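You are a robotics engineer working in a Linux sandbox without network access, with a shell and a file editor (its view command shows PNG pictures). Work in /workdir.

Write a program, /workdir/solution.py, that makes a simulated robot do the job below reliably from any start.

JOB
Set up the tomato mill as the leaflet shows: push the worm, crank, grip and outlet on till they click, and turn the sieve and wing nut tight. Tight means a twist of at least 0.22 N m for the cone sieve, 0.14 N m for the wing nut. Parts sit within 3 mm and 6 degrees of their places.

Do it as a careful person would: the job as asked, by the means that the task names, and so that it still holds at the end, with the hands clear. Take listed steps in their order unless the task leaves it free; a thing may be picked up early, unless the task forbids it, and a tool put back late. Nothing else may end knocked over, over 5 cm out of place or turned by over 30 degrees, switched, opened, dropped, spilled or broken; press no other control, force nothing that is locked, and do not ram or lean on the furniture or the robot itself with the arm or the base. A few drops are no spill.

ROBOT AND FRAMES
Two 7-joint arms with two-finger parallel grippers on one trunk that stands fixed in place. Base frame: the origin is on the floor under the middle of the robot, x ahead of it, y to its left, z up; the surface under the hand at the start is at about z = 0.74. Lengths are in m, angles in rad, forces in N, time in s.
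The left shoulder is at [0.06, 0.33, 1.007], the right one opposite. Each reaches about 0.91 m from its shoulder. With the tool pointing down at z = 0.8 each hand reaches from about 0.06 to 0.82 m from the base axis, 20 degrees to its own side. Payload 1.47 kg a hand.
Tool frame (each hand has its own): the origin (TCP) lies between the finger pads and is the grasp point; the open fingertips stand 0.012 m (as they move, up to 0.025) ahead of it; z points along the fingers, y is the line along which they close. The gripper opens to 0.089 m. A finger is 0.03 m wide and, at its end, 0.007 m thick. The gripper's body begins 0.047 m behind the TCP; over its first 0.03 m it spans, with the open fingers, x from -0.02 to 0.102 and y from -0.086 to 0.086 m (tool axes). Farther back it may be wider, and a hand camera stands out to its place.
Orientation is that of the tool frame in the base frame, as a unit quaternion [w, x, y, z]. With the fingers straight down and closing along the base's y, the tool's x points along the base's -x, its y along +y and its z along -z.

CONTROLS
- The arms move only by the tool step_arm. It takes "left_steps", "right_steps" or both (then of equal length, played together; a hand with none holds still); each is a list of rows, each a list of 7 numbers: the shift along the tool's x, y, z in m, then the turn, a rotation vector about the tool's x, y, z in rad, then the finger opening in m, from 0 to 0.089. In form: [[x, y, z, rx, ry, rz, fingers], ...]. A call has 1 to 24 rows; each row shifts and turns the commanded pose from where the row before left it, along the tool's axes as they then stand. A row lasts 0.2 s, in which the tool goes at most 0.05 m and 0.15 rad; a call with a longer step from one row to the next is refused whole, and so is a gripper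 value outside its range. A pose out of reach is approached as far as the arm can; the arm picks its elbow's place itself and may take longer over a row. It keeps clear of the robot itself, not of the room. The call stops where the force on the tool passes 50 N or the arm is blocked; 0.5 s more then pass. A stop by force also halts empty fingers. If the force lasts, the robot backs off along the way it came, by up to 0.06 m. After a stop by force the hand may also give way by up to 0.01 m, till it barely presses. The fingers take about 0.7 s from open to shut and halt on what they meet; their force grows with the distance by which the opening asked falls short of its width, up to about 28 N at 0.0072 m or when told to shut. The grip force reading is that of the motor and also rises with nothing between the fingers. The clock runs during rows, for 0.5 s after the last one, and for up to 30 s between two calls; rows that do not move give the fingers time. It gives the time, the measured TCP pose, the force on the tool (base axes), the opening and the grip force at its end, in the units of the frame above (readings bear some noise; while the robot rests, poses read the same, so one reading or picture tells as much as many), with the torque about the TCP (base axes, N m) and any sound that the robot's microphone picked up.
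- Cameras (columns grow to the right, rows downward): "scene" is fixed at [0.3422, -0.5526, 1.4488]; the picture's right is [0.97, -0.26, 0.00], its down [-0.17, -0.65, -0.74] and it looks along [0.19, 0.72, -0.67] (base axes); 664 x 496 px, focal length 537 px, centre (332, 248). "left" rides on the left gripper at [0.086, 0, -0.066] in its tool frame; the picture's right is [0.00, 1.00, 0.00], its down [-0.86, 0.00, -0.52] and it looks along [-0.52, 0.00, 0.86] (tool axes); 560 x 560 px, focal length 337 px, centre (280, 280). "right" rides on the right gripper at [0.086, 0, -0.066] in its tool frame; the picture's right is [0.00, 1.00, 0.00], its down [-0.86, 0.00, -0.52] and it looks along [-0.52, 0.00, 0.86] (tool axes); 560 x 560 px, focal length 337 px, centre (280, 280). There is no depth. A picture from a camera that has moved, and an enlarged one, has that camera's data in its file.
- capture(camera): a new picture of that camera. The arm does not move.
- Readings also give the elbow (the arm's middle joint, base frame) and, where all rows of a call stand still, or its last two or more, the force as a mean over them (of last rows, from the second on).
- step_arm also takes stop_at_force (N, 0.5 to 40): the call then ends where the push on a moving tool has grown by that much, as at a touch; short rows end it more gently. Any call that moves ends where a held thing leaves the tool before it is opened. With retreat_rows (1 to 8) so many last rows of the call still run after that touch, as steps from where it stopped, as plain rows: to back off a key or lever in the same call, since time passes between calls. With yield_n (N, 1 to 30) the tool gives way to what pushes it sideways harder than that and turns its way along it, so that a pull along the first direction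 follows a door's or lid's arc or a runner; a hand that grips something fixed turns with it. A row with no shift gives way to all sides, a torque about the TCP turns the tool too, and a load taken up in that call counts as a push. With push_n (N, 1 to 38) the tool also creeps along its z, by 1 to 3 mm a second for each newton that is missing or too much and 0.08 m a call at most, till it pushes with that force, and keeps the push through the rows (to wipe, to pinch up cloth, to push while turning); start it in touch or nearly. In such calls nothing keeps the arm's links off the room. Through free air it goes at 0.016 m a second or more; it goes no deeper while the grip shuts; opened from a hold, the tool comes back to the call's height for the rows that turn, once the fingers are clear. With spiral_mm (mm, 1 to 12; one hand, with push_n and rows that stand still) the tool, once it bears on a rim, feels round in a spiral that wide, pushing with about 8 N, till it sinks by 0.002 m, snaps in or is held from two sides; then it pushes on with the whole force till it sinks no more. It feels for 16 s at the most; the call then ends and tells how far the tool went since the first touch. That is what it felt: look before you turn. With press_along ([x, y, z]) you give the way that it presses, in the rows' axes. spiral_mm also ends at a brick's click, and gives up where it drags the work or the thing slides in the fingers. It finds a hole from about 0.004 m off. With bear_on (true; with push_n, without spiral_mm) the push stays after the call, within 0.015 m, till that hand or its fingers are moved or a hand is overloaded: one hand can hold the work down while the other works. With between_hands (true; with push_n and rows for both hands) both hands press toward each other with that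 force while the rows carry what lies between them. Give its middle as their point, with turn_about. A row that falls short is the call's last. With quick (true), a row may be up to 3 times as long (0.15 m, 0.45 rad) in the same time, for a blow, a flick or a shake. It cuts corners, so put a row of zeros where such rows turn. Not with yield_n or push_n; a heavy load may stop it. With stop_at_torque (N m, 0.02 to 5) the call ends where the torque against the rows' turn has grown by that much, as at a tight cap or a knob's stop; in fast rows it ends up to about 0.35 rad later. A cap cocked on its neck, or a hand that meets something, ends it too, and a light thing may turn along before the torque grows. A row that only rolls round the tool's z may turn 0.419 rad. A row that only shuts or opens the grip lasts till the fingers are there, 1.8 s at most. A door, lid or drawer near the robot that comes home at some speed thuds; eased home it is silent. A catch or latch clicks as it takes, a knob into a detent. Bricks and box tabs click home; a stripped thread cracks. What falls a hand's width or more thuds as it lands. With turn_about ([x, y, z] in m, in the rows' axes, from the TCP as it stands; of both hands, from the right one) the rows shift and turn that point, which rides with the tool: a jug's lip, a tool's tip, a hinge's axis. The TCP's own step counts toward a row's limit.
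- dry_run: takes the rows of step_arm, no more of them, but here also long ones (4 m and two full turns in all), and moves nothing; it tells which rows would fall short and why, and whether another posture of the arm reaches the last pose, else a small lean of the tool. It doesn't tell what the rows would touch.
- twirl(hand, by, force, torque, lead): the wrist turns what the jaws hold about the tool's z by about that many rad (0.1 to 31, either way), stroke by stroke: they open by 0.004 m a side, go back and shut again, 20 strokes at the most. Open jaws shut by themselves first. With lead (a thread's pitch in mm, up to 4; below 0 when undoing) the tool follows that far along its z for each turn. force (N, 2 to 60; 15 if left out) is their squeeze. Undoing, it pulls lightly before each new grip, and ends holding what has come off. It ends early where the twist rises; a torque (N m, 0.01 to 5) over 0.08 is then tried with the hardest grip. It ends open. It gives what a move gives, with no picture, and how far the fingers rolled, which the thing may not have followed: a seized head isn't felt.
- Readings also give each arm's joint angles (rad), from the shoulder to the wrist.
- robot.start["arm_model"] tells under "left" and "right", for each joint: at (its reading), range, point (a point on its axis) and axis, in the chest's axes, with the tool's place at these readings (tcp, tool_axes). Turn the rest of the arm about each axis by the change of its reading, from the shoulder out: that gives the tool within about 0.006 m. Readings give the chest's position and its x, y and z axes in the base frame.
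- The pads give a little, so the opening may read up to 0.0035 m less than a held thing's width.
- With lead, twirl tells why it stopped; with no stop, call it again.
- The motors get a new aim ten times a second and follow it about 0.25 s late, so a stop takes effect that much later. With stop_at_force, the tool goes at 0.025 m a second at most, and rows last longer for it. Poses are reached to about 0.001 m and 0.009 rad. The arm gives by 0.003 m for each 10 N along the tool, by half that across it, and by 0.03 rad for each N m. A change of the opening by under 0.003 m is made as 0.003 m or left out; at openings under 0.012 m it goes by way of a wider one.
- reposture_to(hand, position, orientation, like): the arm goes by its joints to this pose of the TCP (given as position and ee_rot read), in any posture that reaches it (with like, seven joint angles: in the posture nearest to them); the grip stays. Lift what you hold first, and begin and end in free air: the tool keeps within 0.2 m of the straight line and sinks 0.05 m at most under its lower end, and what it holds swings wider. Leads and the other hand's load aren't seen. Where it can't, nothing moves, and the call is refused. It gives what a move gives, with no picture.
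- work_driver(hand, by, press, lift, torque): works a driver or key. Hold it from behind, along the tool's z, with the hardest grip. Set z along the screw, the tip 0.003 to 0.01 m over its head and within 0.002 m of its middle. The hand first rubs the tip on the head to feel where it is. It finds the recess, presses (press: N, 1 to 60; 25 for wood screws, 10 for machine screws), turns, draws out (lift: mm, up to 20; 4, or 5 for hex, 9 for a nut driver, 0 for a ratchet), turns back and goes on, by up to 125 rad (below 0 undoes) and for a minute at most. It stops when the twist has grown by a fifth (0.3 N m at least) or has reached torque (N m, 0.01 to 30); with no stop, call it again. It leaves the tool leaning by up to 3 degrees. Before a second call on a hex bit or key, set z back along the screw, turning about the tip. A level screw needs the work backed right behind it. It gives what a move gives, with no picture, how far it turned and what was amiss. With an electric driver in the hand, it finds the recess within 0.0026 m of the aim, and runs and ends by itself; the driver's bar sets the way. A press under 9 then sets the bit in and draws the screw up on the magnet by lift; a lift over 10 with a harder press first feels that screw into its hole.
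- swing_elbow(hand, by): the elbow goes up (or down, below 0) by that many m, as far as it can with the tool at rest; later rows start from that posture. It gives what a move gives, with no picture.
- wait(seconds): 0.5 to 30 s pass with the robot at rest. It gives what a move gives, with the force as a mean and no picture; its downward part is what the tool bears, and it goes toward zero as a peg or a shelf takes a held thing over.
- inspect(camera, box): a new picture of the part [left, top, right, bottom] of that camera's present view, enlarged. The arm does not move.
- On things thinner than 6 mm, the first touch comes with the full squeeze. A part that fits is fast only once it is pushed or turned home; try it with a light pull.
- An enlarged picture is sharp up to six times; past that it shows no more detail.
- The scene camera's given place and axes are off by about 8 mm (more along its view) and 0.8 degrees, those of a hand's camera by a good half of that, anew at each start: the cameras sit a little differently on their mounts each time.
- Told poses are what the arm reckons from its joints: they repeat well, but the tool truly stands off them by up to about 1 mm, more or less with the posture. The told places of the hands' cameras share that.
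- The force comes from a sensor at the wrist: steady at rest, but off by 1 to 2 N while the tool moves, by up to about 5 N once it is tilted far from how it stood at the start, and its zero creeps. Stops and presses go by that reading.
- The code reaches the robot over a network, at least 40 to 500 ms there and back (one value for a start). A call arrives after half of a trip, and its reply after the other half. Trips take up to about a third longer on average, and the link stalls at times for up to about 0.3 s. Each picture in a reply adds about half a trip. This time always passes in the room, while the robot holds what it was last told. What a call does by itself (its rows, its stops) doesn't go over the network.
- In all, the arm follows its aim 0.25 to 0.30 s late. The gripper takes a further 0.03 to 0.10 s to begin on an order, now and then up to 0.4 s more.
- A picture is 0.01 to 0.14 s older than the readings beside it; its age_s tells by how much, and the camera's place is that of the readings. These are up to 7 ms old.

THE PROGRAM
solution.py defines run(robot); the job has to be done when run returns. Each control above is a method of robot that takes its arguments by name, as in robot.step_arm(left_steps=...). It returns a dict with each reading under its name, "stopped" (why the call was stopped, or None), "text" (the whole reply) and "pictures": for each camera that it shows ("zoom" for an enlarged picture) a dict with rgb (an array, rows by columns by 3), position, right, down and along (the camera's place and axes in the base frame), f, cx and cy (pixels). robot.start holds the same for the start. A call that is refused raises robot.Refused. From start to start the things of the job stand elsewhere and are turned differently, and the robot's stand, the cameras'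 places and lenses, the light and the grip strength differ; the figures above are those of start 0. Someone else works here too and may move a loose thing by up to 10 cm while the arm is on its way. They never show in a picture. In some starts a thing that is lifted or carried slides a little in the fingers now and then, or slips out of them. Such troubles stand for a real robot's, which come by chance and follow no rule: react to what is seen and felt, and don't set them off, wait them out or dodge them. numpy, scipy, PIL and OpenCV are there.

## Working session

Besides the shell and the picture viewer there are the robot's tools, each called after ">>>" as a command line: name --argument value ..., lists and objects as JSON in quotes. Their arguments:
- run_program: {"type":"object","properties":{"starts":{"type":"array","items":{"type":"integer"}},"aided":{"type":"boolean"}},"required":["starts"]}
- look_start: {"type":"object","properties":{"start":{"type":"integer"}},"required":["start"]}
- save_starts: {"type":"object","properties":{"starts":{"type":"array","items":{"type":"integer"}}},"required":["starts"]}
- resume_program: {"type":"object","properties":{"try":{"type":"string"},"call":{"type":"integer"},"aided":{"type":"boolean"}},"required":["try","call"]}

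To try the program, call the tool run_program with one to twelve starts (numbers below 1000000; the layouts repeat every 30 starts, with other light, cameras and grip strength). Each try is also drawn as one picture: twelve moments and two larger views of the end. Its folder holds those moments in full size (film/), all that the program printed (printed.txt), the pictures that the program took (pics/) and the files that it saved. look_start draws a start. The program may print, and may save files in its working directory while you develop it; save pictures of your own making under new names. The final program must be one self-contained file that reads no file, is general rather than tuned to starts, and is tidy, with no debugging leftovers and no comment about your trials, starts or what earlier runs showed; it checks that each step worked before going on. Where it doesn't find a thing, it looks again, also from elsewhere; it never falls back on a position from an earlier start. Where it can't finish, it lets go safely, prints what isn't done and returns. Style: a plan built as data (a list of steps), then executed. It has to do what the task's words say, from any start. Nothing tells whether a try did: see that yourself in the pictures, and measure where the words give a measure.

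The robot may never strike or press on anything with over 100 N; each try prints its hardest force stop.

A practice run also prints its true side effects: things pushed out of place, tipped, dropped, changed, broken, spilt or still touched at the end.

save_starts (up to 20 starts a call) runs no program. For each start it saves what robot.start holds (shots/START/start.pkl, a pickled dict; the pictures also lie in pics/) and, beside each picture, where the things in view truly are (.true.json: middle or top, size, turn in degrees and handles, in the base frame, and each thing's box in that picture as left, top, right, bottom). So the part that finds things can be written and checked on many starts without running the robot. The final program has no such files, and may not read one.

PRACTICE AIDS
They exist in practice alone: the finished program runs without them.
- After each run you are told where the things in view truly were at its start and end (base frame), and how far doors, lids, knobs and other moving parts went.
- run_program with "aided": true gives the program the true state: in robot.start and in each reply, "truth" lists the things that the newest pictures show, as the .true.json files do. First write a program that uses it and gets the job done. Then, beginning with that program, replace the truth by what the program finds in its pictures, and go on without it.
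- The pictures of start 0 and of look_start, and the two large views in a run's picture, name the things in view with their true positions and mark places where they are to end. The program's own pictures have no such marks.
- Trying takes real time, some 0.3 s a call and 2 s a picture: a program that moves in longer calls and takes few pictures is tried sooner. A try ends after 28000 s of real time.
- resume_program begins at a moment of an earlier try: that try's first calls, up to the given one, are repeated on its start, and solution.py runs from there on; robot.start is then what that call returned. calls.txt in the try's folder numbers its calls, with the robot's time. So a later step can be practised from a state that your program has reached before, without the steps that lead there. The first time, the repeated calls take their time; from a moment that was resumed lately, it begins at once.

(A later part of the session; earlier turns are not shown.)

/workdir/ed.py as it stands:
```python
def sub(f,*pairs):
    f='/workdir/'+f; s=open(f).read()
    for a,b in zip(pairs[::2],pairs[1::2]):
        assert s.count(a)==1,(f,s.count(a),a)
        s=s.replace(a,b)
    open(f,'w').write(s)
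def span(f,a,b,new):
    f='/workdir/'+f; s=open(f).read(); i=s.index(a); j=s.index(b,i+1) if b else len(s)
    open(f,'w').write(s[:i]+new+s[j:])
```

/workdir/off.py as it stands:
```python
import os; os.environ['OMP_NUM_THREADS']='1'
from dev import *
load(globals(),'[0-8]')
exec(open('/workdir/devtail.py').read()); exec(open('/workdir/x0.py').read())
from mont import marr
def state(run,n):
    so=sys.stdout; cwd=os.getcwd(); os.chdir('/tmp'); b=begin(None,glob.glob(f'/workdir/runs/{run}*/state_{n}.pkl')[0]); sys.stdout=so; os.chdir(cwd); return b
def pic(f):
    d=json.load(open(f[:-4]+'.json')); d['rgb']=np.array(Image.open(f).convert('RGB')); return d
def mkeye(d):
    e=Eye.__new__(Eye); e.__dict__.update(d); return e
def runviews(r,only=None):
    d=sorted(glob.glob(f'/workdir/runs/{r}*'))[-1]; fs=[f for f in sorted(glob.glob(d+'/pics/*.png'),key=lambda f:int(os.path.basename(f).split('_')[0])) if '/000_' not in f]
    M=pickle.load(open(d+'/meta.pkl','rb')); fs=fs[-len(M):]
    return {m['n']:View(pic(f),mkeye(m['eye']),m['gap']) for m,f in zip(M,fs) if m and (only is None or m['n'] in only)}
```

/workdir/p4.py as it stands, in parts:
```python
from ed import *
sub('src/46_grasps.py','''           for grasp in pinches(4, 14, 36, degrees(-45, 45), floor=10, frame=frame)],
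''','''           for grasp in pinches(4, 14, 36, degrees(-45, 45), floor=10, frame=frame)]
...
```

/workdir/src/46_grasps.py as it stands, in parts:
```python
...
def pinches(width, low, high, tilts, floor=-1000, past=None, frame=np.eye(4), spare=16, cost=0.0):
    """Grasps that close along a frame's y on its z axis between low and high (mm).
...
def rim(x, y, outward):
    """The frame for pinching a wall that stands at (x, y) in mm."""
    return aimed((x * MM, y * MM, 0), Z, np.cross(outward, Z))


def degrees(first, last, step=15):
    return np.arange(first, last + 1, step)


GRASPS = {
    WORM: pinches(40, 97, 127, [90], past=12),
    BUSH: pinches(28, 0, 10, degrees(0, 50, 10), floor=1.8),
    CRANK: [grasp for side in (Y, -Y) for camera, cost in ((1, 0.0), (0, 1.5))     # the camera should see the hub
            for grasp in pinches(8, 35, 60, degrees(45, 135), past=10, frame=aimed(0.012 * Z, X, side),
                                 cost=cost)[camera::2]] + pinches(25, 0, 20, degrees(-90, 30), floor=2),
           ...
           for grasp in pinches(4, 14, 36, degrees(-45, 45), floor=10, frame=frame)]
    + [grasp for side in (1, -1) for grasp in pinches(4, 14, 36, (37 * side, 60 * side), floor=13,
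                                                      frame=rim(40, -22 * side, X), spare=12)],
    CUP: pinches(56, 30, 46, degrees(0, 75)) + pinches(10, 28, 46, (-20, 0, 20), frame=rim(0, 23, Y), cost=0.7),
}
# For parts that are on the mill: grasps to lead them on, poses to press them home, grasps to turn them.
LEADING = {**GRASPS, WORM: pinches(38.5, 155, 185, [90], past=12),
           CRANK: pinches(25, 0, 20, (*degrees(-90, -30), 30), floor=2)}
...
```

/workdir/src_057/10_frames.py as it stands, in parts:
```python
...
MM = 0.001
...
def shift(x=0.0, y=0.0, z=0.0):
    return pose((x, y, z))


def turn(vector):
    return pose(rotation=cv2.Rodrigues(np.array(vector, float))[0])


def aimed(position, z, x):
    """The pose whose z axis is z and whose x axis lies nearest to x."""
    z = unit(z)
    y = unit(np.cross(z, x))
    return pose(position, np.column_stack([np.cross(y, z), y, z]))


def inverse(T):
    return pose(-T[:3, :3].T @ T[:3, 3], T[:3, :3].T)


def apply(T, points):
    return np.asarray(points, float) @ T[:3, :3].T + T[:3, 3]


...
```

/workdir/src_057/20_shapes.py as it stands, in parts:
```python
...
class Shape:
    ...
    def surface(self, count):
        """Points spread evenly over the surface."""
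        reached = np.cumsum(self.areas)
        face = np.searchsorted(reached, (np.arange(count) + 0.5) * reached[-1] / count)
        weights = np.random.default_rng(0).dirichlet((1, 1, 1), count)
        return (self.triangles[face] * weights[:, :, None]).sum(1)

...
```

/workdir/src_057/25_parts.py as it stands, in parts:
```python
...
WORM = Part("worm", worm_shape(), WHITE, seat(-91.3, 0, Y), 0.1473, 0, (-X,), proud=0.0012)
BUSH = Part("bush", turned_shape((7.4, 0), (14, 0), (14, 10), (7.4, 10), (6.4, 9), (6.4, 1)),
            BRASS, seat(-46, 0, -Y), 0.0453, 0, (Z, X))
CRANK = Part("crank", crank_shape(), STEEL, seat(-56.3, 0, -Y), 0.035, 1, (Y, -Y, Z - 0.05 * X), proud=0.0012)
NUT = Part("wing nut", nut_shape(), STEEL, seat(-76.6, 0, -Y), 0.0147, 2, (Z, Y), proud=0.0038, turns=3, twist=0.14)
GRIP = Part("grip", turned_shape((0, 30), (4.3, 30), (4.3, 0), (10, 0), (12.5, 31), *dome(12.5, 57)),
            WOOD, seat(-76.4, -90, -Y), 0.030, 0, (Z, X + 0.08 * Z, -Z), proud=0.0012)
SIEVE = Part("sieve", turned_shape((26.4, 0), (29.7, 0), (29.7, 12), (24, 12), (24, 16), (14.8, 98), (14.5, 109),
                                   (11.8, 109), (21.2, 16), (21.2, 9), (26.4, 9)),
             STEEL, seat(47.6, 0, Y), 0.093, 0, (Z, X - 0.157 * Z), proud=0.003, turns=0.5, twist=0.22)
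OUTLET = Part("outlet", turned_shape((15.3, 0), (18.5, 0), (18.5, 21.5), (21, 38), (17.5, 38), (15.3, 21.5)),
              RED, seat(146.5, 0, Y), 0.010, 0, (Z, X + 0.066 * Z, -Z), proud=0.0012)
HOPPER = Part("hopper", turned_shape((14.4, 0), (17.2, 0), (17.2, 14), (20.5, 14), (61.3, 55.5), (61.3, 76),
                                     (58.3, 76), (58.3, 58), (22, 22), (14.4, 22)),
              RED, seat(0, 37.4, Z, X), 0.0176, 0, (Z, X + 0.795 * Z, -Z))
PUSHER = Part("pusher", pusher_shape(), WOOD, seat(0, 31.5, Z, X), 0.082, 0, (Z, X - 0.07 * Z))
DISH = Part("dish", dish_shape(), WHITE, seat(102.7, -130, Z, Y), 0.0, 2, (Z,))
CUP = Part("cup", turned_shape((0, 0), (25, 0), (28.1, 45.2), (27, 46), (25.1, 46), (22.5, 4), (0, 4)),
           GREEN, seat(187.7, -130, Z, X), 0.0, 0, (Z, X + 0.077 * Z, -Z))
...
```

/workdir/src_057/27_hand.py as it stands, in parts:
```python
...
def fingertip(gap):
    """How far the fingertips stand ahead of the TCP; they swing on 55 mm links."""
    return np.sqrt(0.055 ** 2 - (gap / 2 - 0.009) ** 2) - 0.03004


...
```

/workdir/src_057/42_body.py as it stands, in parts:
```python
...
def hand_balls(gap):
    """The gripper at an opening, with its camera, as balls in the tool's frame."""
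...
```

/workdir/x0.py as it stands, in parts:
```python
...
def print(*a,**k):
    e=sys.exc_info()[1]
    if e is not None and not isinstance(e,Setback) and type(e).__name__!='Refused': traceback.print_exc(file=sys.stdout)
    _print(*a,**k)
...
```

```bash
cd /workdir && cat > p5.py <<'E'
from ed import *
sub('src/46_grasps.py','''floor=13,
                                                      frame=rim(40, -22 * side, X)''','''floor=15,
                                                      frame=rim(40, -17 * side, X)''',
'''def degrees(first''','''def upended(length):
    """The frame that stands on the far end of a part of that length (mm)."""
    return aimed(length * MM * Z, -Z, X)


def endwise(length, radius):
    """Grasps that close on the two ends of a lying part."""
    return pinches(length, -radius, radius, degrees(-50, 50, 25), floor=2 - radius,
                   frame=aimed(length / 2 * MM * Z, X, Z))


def degrees(first''',
'''# For parts that are on the mill:''','''# Further grasps with which to get a part out of a corner, or to set it up after a fall.
RIGHTING = {
    WORM: pinches(40, 97, 127, (50, 70, 110, 130), past=12) + pinches(12, 25, 55, (60, 90, 120), past=12),
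    BUSH: [grasp for frame in (np.eye(4), upended(10))
           for grasp in pinches(28, 0, 10, (40, 50), floor=1.8, past=12.3, frame=frame, spare=10)] + endwise(10, 14),
    CRANK: pinches(25, 4.5, 19.5, degrees(-45, 90, 45), floor=6, frame=shift(0.09)),
    NUT: pinches(42, 11, 23, (0, 25, 40, 50, 65, 90), floor=2, past=8.3, frame=turn(Z * np.pi / 2), spare=12)
    + pinches(42, 2, 14, (45, 65), past=8.3, frame=turn(Z * np.pi / 2) @ upended(25), spare=12),
    GRIP: pinches(25, 6, 26, degrees(30, 75), floor=2, past=10.3, frame=upended(57), spare=10) + endwise(57, 11),
    SIEVE: pinches(43, 30, 55, (30, 120, 135, 150)) + pinches(32, 80, 105, degrees(0, 120, 30), past=12),
    OUTLET: pinches(37, 18, 38, degrees(0, 60), floor=15, past=16, frame=upended(38)) + endwise(38, 19),
    HOPPER: pinches(34.4, 63, 76, (45, 60, 70), floor=62, frame=upended(76)),
    PUSHER: pinches(28, 91, 107, (105, 120, 135), past=11.5) + pinches(38, 22, 40, degrees(30, 150, 30), past=15),
    DISH: [],
    CUP: pinches(53, 22, 46, degrees(0, 75), floor=20, frame=upended(46)) + endwise(46, 26),
}
# For parts that are on the mill:''')
E
python p5.py; cat > t34.py <<'E'
from off import *
for name,fam in (('G',GRASPS),('R',RIGHTING),('L',{WORM:LEADING[WORM],CRANK:LEADING[CRANK]})):
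  for p,gs in fam.items():
    sk=p.shape.surface(6000); out=[]
    for g in gs:
        pts=apply(inverse(g.tool),sk); tip=fingertip(g.opening)
        # sweep of the open fingers along -z: points behind the tips, within the fingers' width
        m=(np.abs(pts[:,0])<0.016)&(pts[:,2]<tip); y=np.abs(pts[m,1]); inner=y[y<g.opening/2+0.007]
        free=min(g.opening/2-inner.max(initial=0),(y[y>=g.opening/2+0.007]-g.opening/2-0.007).min(initial=1))
        tip=fingertip(g.width); m=(np.abs(pts[:,0])<0.0147)&(pts[:,2]<tip-0.0015)&(pts[:,2]>tip-0.04)&(np.abs(pts[:,1])<g.opening/2)
        w=np.ptp(pts[m,1]) if m.any() else 0
        B=hand_balls(g.opening); B=B[B[:,2]<-0.02]; body=(cdist(B[:,:3],pts).min(1)-B[:,3]).min()
        s='%.0f/%+.0f/%.0f'%(free*1000,(w-g.width)*1000,body*1000)
        if free<0.003 or abs(w-g.width)>0.003 or body<0.002: out.append('%d:'%gs.index(g)+s)
    print(name,p.name,len(gs),' '.join(out))
E
python t34.py
```

```text
G worm 2 
G bush 12 
G crank 46 
G wing nut 22 
G grip 20 
G sieve 10 
G outlet 20 
G hopper 10 
G pusher 22 
G dish 50 44:5/+1/1 45:5/+1/1 48:5/+1/1 49:5/+1/1
G cup 18 
R worm 14 0:8/-0/-3 8:0/+8/5 9:0/+8/12
R bush 18 8:-1/+16/23 9:-1/+16/23 10:-1/+16/22 11:-1/+16/22 12:-1/+16/20 13:-1/+16/20 14:-1/+16/22 15:-1/+16/22 16:-1/+16/23 17:-1/+16/23
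R crank 8 
R wing nut 16 
R grip 18 8:24/-32/30 9:24/-32/30 10:24/-32/35 11:24/-32/35 12:24/-32/35 13:24/-32/35 14:24/-32/33 15:24/-32/33 16:24/-32/28 17:24/-32/28
R sieve 18 4:1/+4/7 5:1/+4/7 6:-0/+13/4 7:-0/+13/4
R outlet 20 16:6/+3/19 17:6/+3/19 18:6/+4/18 19:6/+4/18
R hopper 6 
R pusher 16 
R dish 0 
R cup 22 12:4/+9/15 13:4/+9/15 14:3/+9/19 15:3/+9/19 16:3/+9/21 17:3/+9/21 18:3/+9/16 19:3/+9/16 20:3/+10/13 21:3/+10/13
L worm 2 
L crank 12 
```

```bash
cd /workdir && wc -l src/*.py && cat mk.sh && cat src/46_grasps.py
```

```text
    15 src/00_head.py
    69 src/10_frames.py
   121 src/20_shapes.py
   126 src/25_parts.py
    32 src/27_hand.py
   146 src/30_fit.py
   169 src/32_find.py
    55 src/40_chain.py
   110 src/42_body.py
   147 src/44_room.py
   113 src/46_grasps.py
   152 src/50_rig.py
   114 src/55_bench.py
   133 src/60_look.py
   388 src/70_carry.py
   284 src/80_fit.py
    47 src/85_plan.py
     6 src/90_run.py
  2227 total
#!/bin/bash
cd /workdir; cat src/[0-8]*.py devtail.py $1 > solution.py; python -m py_compile solution.py
# ---------------------------------------------------------------- grasps

@dataclass(eq=False)
class Grasp:
    tool: np.ndarray    # the tool's pose in the part's frame
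    width: float        # what the fingers read when they hold it
    opening: float      # how wide they are when they come and go
    cost: float = 0.0


def pinches(width, low, high, tilts, floor=-1000, past=None, frame=np.eye(4), spare=16, cost=0.0):
    """Grasps that close along a frame's y on its z axis between low and high (mm).

    The tool leans from that axis by each of the tilts (degrees), with its camera on either side. The
    fingers stay above floor, and reach no farther than past beyond the axis.
    """
    tip = fingertip(width * MM) / MM
    pad = np.array([(x, 0, tip - z) for x in np.linspace(-14, 14, 15) for z in np.linspace(1.5, 22.5, 15)])
    corners = np.array([(x, 0, tip - z) for x in (-12, 12) for z in (4, 36)])
    grasps = []
    for tilt in np.radians(tilts):
        T = turn(Y * (np.pi + tilt))
        spots = apply(T, pad)
        rise = max((low + high) / 2 - spots[:, 2].mean(), floor + 4 - apply(T, corners)[:, 2].min())
        touching = spots[(spots[:, 2] + rise > low) & (spots[:, 2] + rise < high)]
        aside = -touching[:, 0].mean()
        if past is not None:
            aside = max(aside, 4 - past - apply(T, corners)[:, 0].min())
        T = frame @ shift(aside * MM, 0, rise * MM) @ T
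        grasps += [Grasp(T @ turn(Z * roll), width * MM, (width + spare) * MM, cost) for roll in (0, np.pi)]
    return grasps


def presses(top, gap, tilts):
    """Poses in which the corners of the fingers, gap apart, touch a part's end at the height top (mm)."""
    grasps = []
    for tilt in np.radians(tilts):
        T = turn(Y * (np.pi + tilt))
        corner = apply(T, (-0.012, 0, fingertip(gap * MM) - 0.00455))
        T = pose(Z * (top + 4) * MM - corner) @ T
        grasps += [Grasp(T @ turn(Z * roll), gap * MM, gap * MM, 0.2 * tilt) for roll in (0, np.pi)]
    return grasps


def rim(x, y, outward):
    """The frame for pinching a wall that stands at (x, y) in mm."""
    return aimed((x * MM, y * MM, 0), Z, np.cross(outward, Z))


def upended(length):
    """The frame that stands on the far end of a part of that length (mm)."""
    return aimed(length * MM * Z, -Z, X)


def endwise(length, radius):
    """Grasps that close on the two ends of a lying part."""
    return pinches(length, -radius, radius, degrees(-50, 50, 25), floor=2 - radius,
                   frame=aimed(length / 2 * MM * Z, X, Z))


def degrees(first, last, step=15):
    return np.arange(first, last + 1, step)


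GRASPS = {
    WORM: pinches(40, 97, 127, [90], past=12),
    BUSH: pinches(28, 0, 10, degrees(0, 50, 10), floor=1.8),
    CRANK: [grasp for side in (Y, -Y) for camera, cost in ((1, 0.0), (0, 1.5))     # the camera should see the hub
            for grasp in pinches(8, 35, 60, degrees(45, 135), past=10, frame=aimed(0.012 * Z, X, side),
                                 cost=cost)[camera::2]] + pinches(25, 0, 20, degrees(-90, 30), floor=2),
    NUT: pinches(20, 0, 14, degrees(-50, 50, 10), floor=3),
    GRIP: pinches(25, 31, 51, (0, 15)) + pinches(25, 31, 51, (20, 30, 45, 60, 70, 75, 82, 90), past=10.3),
    SIEVE: pinches(43, 30, 55, (50, 60, 75, 90, 105), floor=30),
    OUTLET: pinches(42, 20, 38, degrees(0, 135)),
    HOPPER: pinches(6.5, 58, 76, degrees(-30, 30), floor=59, frame=rim(0, 59, Y)),
    PUSHER: pinches(28, 91, 107, degrees(0, 90)) + pinches(28, 91, 107, degrees(45, 90), past=11.5, cost=0.1),
    DISH: [grasp for frame in (rim(40, 19, X), rim(40, -19, X), rim(0, 55, Y))
           for grasp in pinches(4, 14, 36, degrees(-45, 45), floor=10, frame=frame)]
    + [grasp for side in (1, -1) for grasp in pinches(4, 14, 36, (37 * side, 60 * side), floor=15,
                                                      frame=rim(40, -17 * side, X), spare=12)],
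    CUP: pinches(56, 30, 46, degrees(0, 75)) + pinches(10, 28, 46, (-20, 0, 20), frame=rim(0, 23, Y), cost=0.7),
}
# Further grasps with which to get a part out of a corner, or to set it up after a fall.
RIGHTING = {
    WORM: pinches(40, 97, 127, (50, 70, 110, 130), past=12) + pinches(12, 25, 55, (60, 90, 120), past=12),
    BUSH: [grasp for frame in (np.eye(4), upended(10))
           for grasp in pinches(28, 0, 10, (40, 50), floor=1.8, past=12.3, frame=frame, spare=10)] + endwise(10, 14),
    CRANK: pinches(25, 4.5, 19.5, degrees(-45, 90, 45), floor=6, frame=shift(0.09)),
    NUT: pinches(42, 11, 23, (0, 25, 40, 50, 65, 90), floor=2, past=8.3, frame=turn(Z * np.pi / 2), spare=12)
    + pinches(42, 2, 14, (45, 65), past=8.3, frame=turn(Z * np.pi / 2) @ upended(25), spare=12),
    GRIP: pinches(25, 6, 26, degrees(30, 75), floor=2, past=10.3, frame=upended(57), spare=10) + endwise(57, 11),
    SIEVE: pinches(43, 30, 55, (30, 120, 135, 150)) + pinches(32, 80, 105, degrees(0, 120, 30), past=12),
    OUTLET: pinches(37, 18, 38, degrees(0, 60), floor=15, past=16, frame=upended(38)) + endwise(38, 19),
    HOPPER: pinches(34.4, 63, 76, (45, 60, 70), floor=62, frame=upended(76)),
    PUSHER: pinches(28, 91, 107, (105, 120, 135), past=11.5) + pinches(38, 22, 40, degrees(30, 150, 30), past=15),
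    DISH: [],
    CUP: pinches(53, 22, 46, degrees(0, 75), floor=20, frame=upended(46)) + endwise(46, 26),
}
# For parts that are on the mill: grasps to lead them on, poses to press them home, grasps to turn them.
LEADING = {**GRASPS, WORM: pinches(38.5, 155, 185, [90], past=12),
           CRANK: pinches(25, 0, 20, (*degrees(-90, -30), 30), floor=2)}
PRESSING = {WORM: presses(233, 0, (35, 50, 65)), CRANK: presses(20, 11, (35, 45, 55, 70)),
            GRIP: presses(57, 0, (75, 85)), OUTLET: presses(38, 31, (50, 65, 80))}
TURNING = {NUT: pinches(20, 6, 24, degrees(45, 60, 5), floor=2, spare=36),
           SIEVE: pinches(59.4, 0, 12, (60, 75, 90), floor=0, past=14, spare=12)}


def spins(part, count=24):
    """The moves about its own axis that leave a part as it was."""
    count = part.sides or count
    return np.array([turn(Z * 2 * np.pi * k / count) for k in range(count)])
```

```bash
cd /workdir && cat src/70_carry.py
```

```text
# ---------------------------------------------------------------- laying out ways

HOVER = 0.06    # the hand comes to a part, and leaves it, straight over this distance
LIFT = 0.04
AHEAD = 0.012   # a part is lined up this far before it meets its place
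PLAY = 0.045    # the angle by which a part may swivel as the fingers take it
SAG = 0.007     # a part that sags in the fingers may touch the counter this much too soon


def backed(*distances):
    """Moves of the tool against its z. A move is a pair: one in the room, then one in the tool's frame."""
    return [(np.eye(4), shift(z=-distance)) for distance in distances]


def drawn(direction, *distances):
    return [(pose(direction * distance), np.eye(4)) for distance in distances]


def screwed(T, *angles):
    """Moves round the z axis of a pose, the way that tightens a thread."""
    return [(T @ turn(-Z * angle) @ inverse(T), np.eye(4)) for angle in angles]


TAKING = backed(HOVER, HOVER / 2, 0) + drawn(Z, LIFT / 2, LIFT)


def staged(tools, moves):
    return np.stack([outer @ tools @ inner for outer, inner in moves], -3)


@dataclass
class Berths:
    """Poses any one of which will do for a part, what each costs, and how far the part is led to it."""
    poses: np.ndarray
    costs: np.ndarray = 0.0
    run_up: np.ndarray = None


@dataclass
class Way:
    """Tool poses for one hand to go through, for a part at place, with the posture in which to begin."""
    cost: float = np.inf
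    hand: str = None
    grasp: Grasp = None
    place: np.ndarray = None
    tools: np.ndarray = None
    posture: np.ndarray = None
    each: np.ndarray = np.inf   # what the way would cost with each of the berths that were on offer


def total(ways):
    return sum(way.cost for way in ways)


def wake(part, place, run_up):
    """The balls through which a part passes on its way to a place; the crank swings when it is let go."""
    poses = [pose(run_up * share) @ place for share in (0, 0.5, 1)]
    if part is CRANK and abs(run_up[2]) < MM:
        poses += [aimed(place[:3, 3] - 0.005 * Y, place[:3, 2], (np.sin(angle), 0, -np.cos(angle)))
                  for angle in np.radians(degrees(-80, 80, 10))]
    return swept(np.array(poses), load_balls(part))


class Planner(Lookout):
    """Lays out ways for the hands, without moving them."""

    def rooms(self, hand, without):
        """The rooms that count for a way: firm things, things that could be pushed, and all of them."""
        firm = [(shape, T) for shape, T in self.things(*without, *self.loose()) if shape is not LEAFLET]
        light = [(shape, T) for shape, T in self.things(*without, *self.mounted) if shape not in (MILL, WORM_REST)]
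        return self.room(firm), self.room(light), self.room(firm + light, other(hand), self.home(other(hand)))

    def lying(self, part):
        """The berths that stand for the part as it lies now."""
        return Berths(self.poses[part] @ spins(part))

    def way(self, hand, rooms, grasp, berths, moves, play=0.0):
        """The handiest way to lead a grasp through the moves, with its part in one of the berths."""
        (firm, light, whole), balls = rooms, hand_balls(grasp.opening).copy()
        balls[:, 3] += play * np.maximum(np.hypot(balls[:, 0], balls[:, 2] - 0.012) - 0.02, 0)
        tools = staged(berths.poses @ grasp.tool, moves)
        dislike = grasp.cost / 2 + 0.15 * self.blamed.count((hand, grasp))
        costs = np.where(tools[:, :, 2, 2].max(1) < 0.25, berths.costs + dislike, np.inf)
        free = np.isfinite(costs)
        costs[free] += 0.5 * crowding(firm.around(tools[free], balls).min(1) - 0.0005, 0.012)
        free = np.isfinite(costs)
        costs[free] += 2 * crowding(light.around(tools[free], balls, counter=False).min(1) - 0.003, 0.02)
        free = np.flatnonzero(np.isfinite(costs))
        reach, q = follow(self.rig.arms[hand], whole, tools[free], self.rig.joints(hand))
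        if not np.isfinite(reach).any():
            return Way()
        costs[free] += reach
        best = np.argmin(costs)
        return Way(costs[best], hand, grasp, berths.poses[best], tools[best], q[np.argmin(costs[free])], costs)

    def best_way(self, grasps, berths, moves, without):
        rooms = {hand: self.rooms(hand, without) for hand in HANDS}
        return min((self.way(hand, rooms[hand], grasp, berths, moves) for hand in HANDS for grasp in grasps),
                   key=lambda way: way.cost)

    def unblocked(self, part, berths, without):
        """The berths, with a cost added where loose parts stand in the part's own path."""
        room = self.room([(each.shape, self.poses[each]) for each in self.loose(*without)])
        paths = np.array([wake(part, place, berths.run_up) for place in berths.poses])
        clearance = room.clearance(paths[..., :3], paths[0, :, 3], counter=False)
        return Berths(berths.poses, berths.costs + 2 * crowding(clearance - 0.003, 0.015), berths.run_up)

    def placing(self, hand, rooms, grasp, berths, play=0.0):
        moves = drawn(berths.run_up, 1, 0.5) + backed(0, HOVER / 2, HOVER)
        return self.way(hand, rooms, grasp, berths, moves, play)

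    def handling(self, part, sources, berths, without=()):
        """The two handiest ways by which to take the part from one of the sources and put it in a berth."""
        best, each, without = (Way(), Way()), np.inf, (part, *without)
        berths = self.unblocked(part, berths, without)
        for hand in sorted(HANDS, reverse=bool(sources.poses[0, 1, 3] + berths.poses[0, 1, 3] < 0.1)):
            rooms = self.rooms(hand, without)
            for grasp in GRASPS[part]:
                put = self.placing(hand, rooms, grasp, berths, PLAY)
                if put.cost < total(best):
                    take = self.way(hand, rooms, grasp, sources, TAKING)
                    best, each = min(best, (take, put), key=total), np.minimum(each, take.each + put.cost)
        best[0].each = each
        return best

    def boxed_in(self, part):
        """The loose parts that would be hard to take up once this part is on the mill."""
        def effort(each):
            return self.best_way(GRASPS[each], self.lying(each), TAKING, self.loose()).cost

        mounted = part.shape, self.mill @ part.seat
        now = {each: effort(each) for each in self.loose(part)
               if self.room([mounted]).apart_from_things(load_balls(each, self.poses[each])) < 0.11}
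        self.fixtures.append(mounted)
        harder = [each for each in now if effort(each) > max(0.9, now[each] + 0.4)]
        self.fixtures.pop()
        return sorted(harder, key=lambda each: self.poses[each][0, 3])

    def bulk_of(self, ways):
        """The balls through which hand and arm pass on the ways."""
        return np.concatenate([balls for way in ways for arm in [self.rig.arms[way.hand]] for balls in
                               (swept(way.tools, hand_balls(way.grasp.opening)), np.c_[arm.bulk(way.posture)[0], arm.radii])])

    def free_spots(self, part, up, keep_clear=np.zeros((0, 4))):
        """Berths on the counter with room round them, away from the mill and from the given balls."""
        rest = resting(part, up)
        body = apply(rest, part.shape.corners)
        offsets = np.array(list(itertools.product(np.arange(-0.25, 0.11, 0.02), np.arange(-0.18, 0.41, 0.02))))
        spots = offsets + self.mill[:2, 3]
        taken = np.concatenate([apply(T, shape.skin[::len(shape.skin) // 400 + 1]) for shape, T in self.things(part)])
        radius = np.linalg.norm(body[:, :2], axis=1).max()
        space = cKDTree(taken[:, :2]).query(spots)[0] - radius
        inside = np.minimum(offsets - WORKTOP[0], WORKTOP[1] - offsets).min(1) - radius
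        low = keep_clear[keep_clear[:, 2] - keep_clear[:, 3] < body[:, 2].max() + 0.03]
        spared = (cdist(spots, low[:, :2]) - low[:, 3]).min(1, initial=1.0) - radius
        from_work = np.hypot(offsets[:, 0], offsets[:, 1] - np.clip(offsets[:, 1], -0.2, 0.22))
        costs = (2 * crowding(space - 0.012, 0.09) + crowding(inside - 0.015, 0.07) + 2 * crowding(spared - 0.01, 0.04)
                 + 4 * np.maximum(0.2 - from_work, 0) + 0.5 * np.linalg.norm(spots - (0.45, 0.1), axis=1))
        chosen = []
        for number in np.argsort(costs):
            if len(chosen) < 6 and all(np.linalg.norm(spots[number] - spots[k]) > 0.07 for k in chosen):
                chosen.append(number)
        poses = [shift(*spots[k]) @ turn(Z * yaw) @ rest for k in chosen for yaw in np.radians(degrees(0, 330, 30))]
        return Berths(np.array(poses), np.repeat(costs[chosen], 12), 2 * AHEAD * Z)


# ---------------------------------------------------------------- picking and carrying

class Carrier(Planner):
    """Picks parts up, carries them and leads them to their places."""

    def holder(self, part):
        return next((hand for hand, (load, _) in self.held.items() if load is part), None)

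    def make_room(self, part, lay_out, also=lambda ways: np.zeros((0, 4))):
        """The ways that lay_out gives, after loose parts that cramp them have been set aside."""
        ways, ease = lay_out(()), 1 if len(self.blamed) < 2 else 0.3
        for _ in range(4):
            if total(ways) < 1.3 * ease * len(ways):
                break
            ideal = lay_out(self.loose(part))
            if not total(ideal) + 1.5 * ease < total(ways):
                break
            balls = np.concatenate([self.bulk_of(ideal), also(ideal)])
            near = {each: self.room([(each.shape, self.poses[each])]).apart_from_things(balls) for each in self.loose(part)}
            if not any(self.set_aside(each, [self.free_spots(each, each.ups[0], balls)])
                       for each in sorted(near, key=near.get) if near[each] < 0.025):
                break
            ways = lay_out(())
        return ways

    def set_aside(self, part, choices, worth=np.inf):
        """Moves a loose part to the handiest of several sets of spots, if that is worth it; tells whether it was."""
        options = [(self.handling(part, self.lying(part), spots), spots) for spots in list(choices)]
        (take, put), spots = min(options, key=lambda option: total(option[0]))
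        if not total((take, put)) < worth:
            return False
        self.pick(part, take)
        self.put_down(take.hand, spots)
        return True

    def stopovers(self, part, berths):
        """For each way that the part can rest: free spots, at the cost of going on from there to the berths."""
        for up in part.ups:
            spots = self.free_spots(part, up)
            take, _ = self.make_room(part, lambda without: self.handling(part, spots, berths, without))
            looks = spots.poses[:, :3, 0 if part.sides else 2:].reshape(len(spots.poses), -1)
            yield Berths(spots.poses, np.where(cdist(looks, looks) < 1e-4, take.each, np.inf).min(1), spots.run_up)

    def fetch(self, part, berths):
        """Takes the part up so that it can go to one of the berths, by way of a free spot if need be."""
        for each in self.boxed_in(part) if part.travel else ():
            self.set_aside(each, [self.free_spots(each, each.ups[0], wake(part, berths.poses[0], berths.run_up))])
        for _ in range(3):
            take, put = self.make_room(part, lambda without: self.handling(part, self.lying(part), berths, without),
                                       lambda ways: wake(part, ways[1].place, berths.run_up))
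            if total((take, put)) > 4 and self.set_aside(part, self.stopovers(part, berths), total((take, put))):
                continue
            if np.isfinite(total((take, put))):
                self.pick(part, take)
                return take.hand
            break
        raise Setback(f"no hand can bring the {part.name} to its place")

    def begin(self, way):
        """Takes a hand to the first pose of a way, with the other one out of it."""
        rig, hand, opening, empty = self.rig, way.hand, way.grasp.opening, way.hand not in self.held
        self.park(other(hand))
        if empty:
            self.latest = hand, way.grasp
        if empty and rig.gap(hand) > opening + 0.003:
            rig.grip(hand, opening)
        self.travel(hand, way.posture, make_way=False)
        if empty and rig.gap(hand) < opening - 0.002:
            rig.grip(hand, opening)

    def reach_in(self, hand, tool):
        """Leads the open fingers straight to a pose; if they don't get there, they come back."""
        rig, outside = self.rig, tool @ shift(z=-HOVER)
        rig.glide(hand, tool @ shift(z=-0.8 * HOVER))
        if not rig.glide(hand, tool, stop_at_force=5)["stopped"]:
            rig.arrive(hand, tool, stop_at_force=4)
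        if apart(rig.tool(hand), tool)[0] > 0.003:
            rig.glide(hand, outside)
            raise Setback(f"the {hand} fingers did not get where they should close")

    def seize(self, part, way, T):
        """Closes a hand on the part, which has been seen at T."""
        rig, hand = self.rig, way.hand
        hold = inverse(self.poses[part]) @ way.place @ way.grasp.tool
        self.poses[part] = T
        self.reach_in(hand, T @ hold)
        rig.grip(hand, 0)
        if not 0.3 * way.grasp.width < rig.gap(hand) or abs(rig.gap(hand) - way.grasp.width) > 0.006:
            rig.grip(hand, way.grasp.opening)
            rig.glide(hand, T @ hold @ shift(z=-HOVER))
            raise Setback(f"the fingers did not close on the {part.name}")
        del self.poses[part]
        self.held[hand] = part, inverse(hold)

    def pick(self, part, way):
        rig, hand, was = self.rig, way.hand, self.poses[part]
        self.begin(way)
        score, T = self.close_look(hand, part, was)
        if score < SURE - 0.1:
            self.search(part, was[:3, 3])
        if score < SURE - 0.1 or self.glance(hand) or self.glance(other(hand)):
            raise Setback("a part has been moved")
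        self.seize(part, way, T)
        self.taken_from[part] = self.load(hand)
        if rig.glide(hand, shift(z=LIFT) @ rig.tool(hand), pace=0.005, stop_at_force=8)["stopped"]:
            rig.give_way(hand)
        self.look_at_load(hand)

    def still_held(self, hand):
        """Makes sure that the load has not left the fingers."""
        if self.rig.gap(hand) < 1.2 * MM:
            raise Setback(f"the {self.held[hand][0].name} left the fingers")

    def look_at_load(self, hand):
        """Measures how the part sits in the fingers; gives the share of its edges that bear that out."""
        rig, (part, T) = self.rig, self.held[hand]
        view = rig.picture(hand, apply(rig.tool(hand) @ T, part.shape.middle), part.shape.radius + 0.008)
        view = view or rig.picture(hand)
        self.still_held(hand)
        to_camera, pads = inverse(view.eye.mount), shift(z=fingertip(view.gap) - 0.012)

        def slipped(x):
            return pads @ twist(x) @ inverse(pads) @ T

        sight = Sight(view, part.shape, lambda x: to_camera @ slipped(x), view.cover(self.things()))
        down = unit(-rig.tool(hand)[2, :3] * (1, 0, 1))
        unturned, _ = fit([sight], (0.002, 0.0005, 0.002, 0.002, 0.002, 0.002), (2, 1.2))
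        # Each guess: where to begin, how far the part may slide and swivel, the reaches, and a handicap.
        guesses = [(unturned, 0.002, 0.05, (0.8, 0.6, 0.6), 0.0), (np.zeros(6), 0.001, 0.05, (2, 1.2, 0.8, 0.6), 0.01)]
        guesses += [((*down * slip, 0, 0, 0), 0.006, 0.04, (3, 2, 1, 0.6), 0.06) for slip in (0.004, 0.008)]
        guesses += [((x, 0, z, 0, angle, 0), 0.006, 0.2, (5, 3, 2, 1, 0.6), 0.06)
                    for x, z, angle in itertools.product((0, -0.005, 0.005), (0, 0.005), (0, -0.2, 0.2))]
        best = -1.0, 0.0, unturned
        for start, slide, swivel, reaches, handicap in guesses:
            if swivel > 0.1 and best[0] > 0.58:
                break
            x, support = fit([sight], (slide, 0.0005, slide, 0.02, swivel, 0.02), reaches, start)
            best = max(best, (support - handicap - 0.3 * abs(x[4]), support, x), key=lambda entry: entry[0])
        self.held[hand] = part, slipped(best[2])
        return best[1]

    def load(self, hand):
        """The pose of the part that a hand holds."""
        return self.rig.tool(hand) @ self.held[hand][1]

    def line_up(self, hand, berths):
        """Carries the load to the run-up to one of the berths; gives that berth, or None if none can be reached."""
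        rig = self.rig
        for allowed in (0.006, 0.006, 0.009, 0.012):
            part, T = self.held[hand]
            grasp = Grasp(inverse(T), rig.gap(hand), min(rig.gap(hand) + 0.012, OPEN))
            way = self.placing(hand, self.rooms(hand, ()), grasp, self.unblocked(part, berths, ()))
            if not np.isfinite(way.cost):
                break
            self.begin(way)
            self.look_at_load(hand)
            distance, angle = apart(inverse(T), inverse(self.held[hand][1]))
            if distance + 0.1 * angle < allowed:
                rig.arrive(hand, pose(berths.run_up - unit(berths.run_up) * AHEAD / 2) @ way.place
                           @ inverse(self.held[hand][1]))
                return way.place
        return None

    def slide(self, hand, place, direction, slack, feel=True, bear=True):
        """Leads the load along a direction till it bears at most slack short of a place; tells if it got there."""
        rig = self.rig

        def left():
            return (place[:3, 3] - self.load(hand)[:3, 3]) @ direction

        def astray():
            return np.linalg.norm(np.cross(place[:3, 3] - self.load(hand)[:3, 3], direction)) > 0.0042

        for _ in range(5):
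            rig.glide(hand, pose(direction * (left() + 0.001)) @ rig.tool(hand), pace=0.002, stop_at_force=4)
            self.still_held(hand)
            stuck_at = left()
            if bear or left() > slack:
                rig.push(hand, direction, *((5, 8) if feel else (2.5, 5)), yield_n=2 if feel else 6)
            if feel and left() > max(slack, stuck_at - 0.003):
                rig.push(hand, direction, 6, 2, spiral_mm=3)
            self.still_held(hand)
            if left() <= slack or astray():
                break
        return -0.006 < left() <= slack and not astray()

    def let_go(self, hand, spare=0.012):
        """Opens the fingers and draws the hand straight back."""
        rig, part = self.rig, self.held[hand][0]
        self.poses[part] = self.load(hand)
        del self.held[hand]
        rig.grip(hand, rig.gap(hand) + spare)
        rig.glide(hand, rig.tool(hand) @ shift(z=-HOVER), pace=0.012)

    def resting_berths(self, hand, spots):
        """The spots, with the load rolled so that the fingers lie level."""
        part, T = self.held[hand]
        square = 0 if part.sides else np.arctan2(T[1, 0], T[1, 1])
        rolls = np.array([turn(Z * (square + half)) for half in ([0] if part.sides == 1 else (0, np.pi))])
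        return Berths(np.concatenate(spots.poses[:, None] @ rolls), np.repeat(spots.costs, len(rolls)), spots.run_up)

    def put_down(self, hand, *choices):
        """Sets the load down in one of the given spots, else where it was taken from, else anywhere free."""
        part = self.held[hand][0]
        anywhere = (self.resting_berths(hand, self.free_spots(part, up)) for up in part.ups)
        back = Berths(self.taken_from[part][None], 0.0, LIFT * Z)
        for berths in itertools.chain([self.resting_berths(hand, spots) for spots in choices], [back], anywhere):
            place = self.line_up(hand, berths)
            if place is not None:
                break
        else:
            raise Setback(f"there is no spot on which to set the {part.name}")
        if not self.slide(hand, place, -Z, SAG, feel=False):
            self.rig.glide(hand, shift(z=LIFT) @ self.rig.tool(hand))
            raise Setback(f"the {part.name} did not come down on the counter")
        self.let_go(hand)
        score, T = self.close_look(hand, part, place)
        self.poses[part] = T
        if score < SURE - 0.1:
            self.search(part, place[:3, 3])
```

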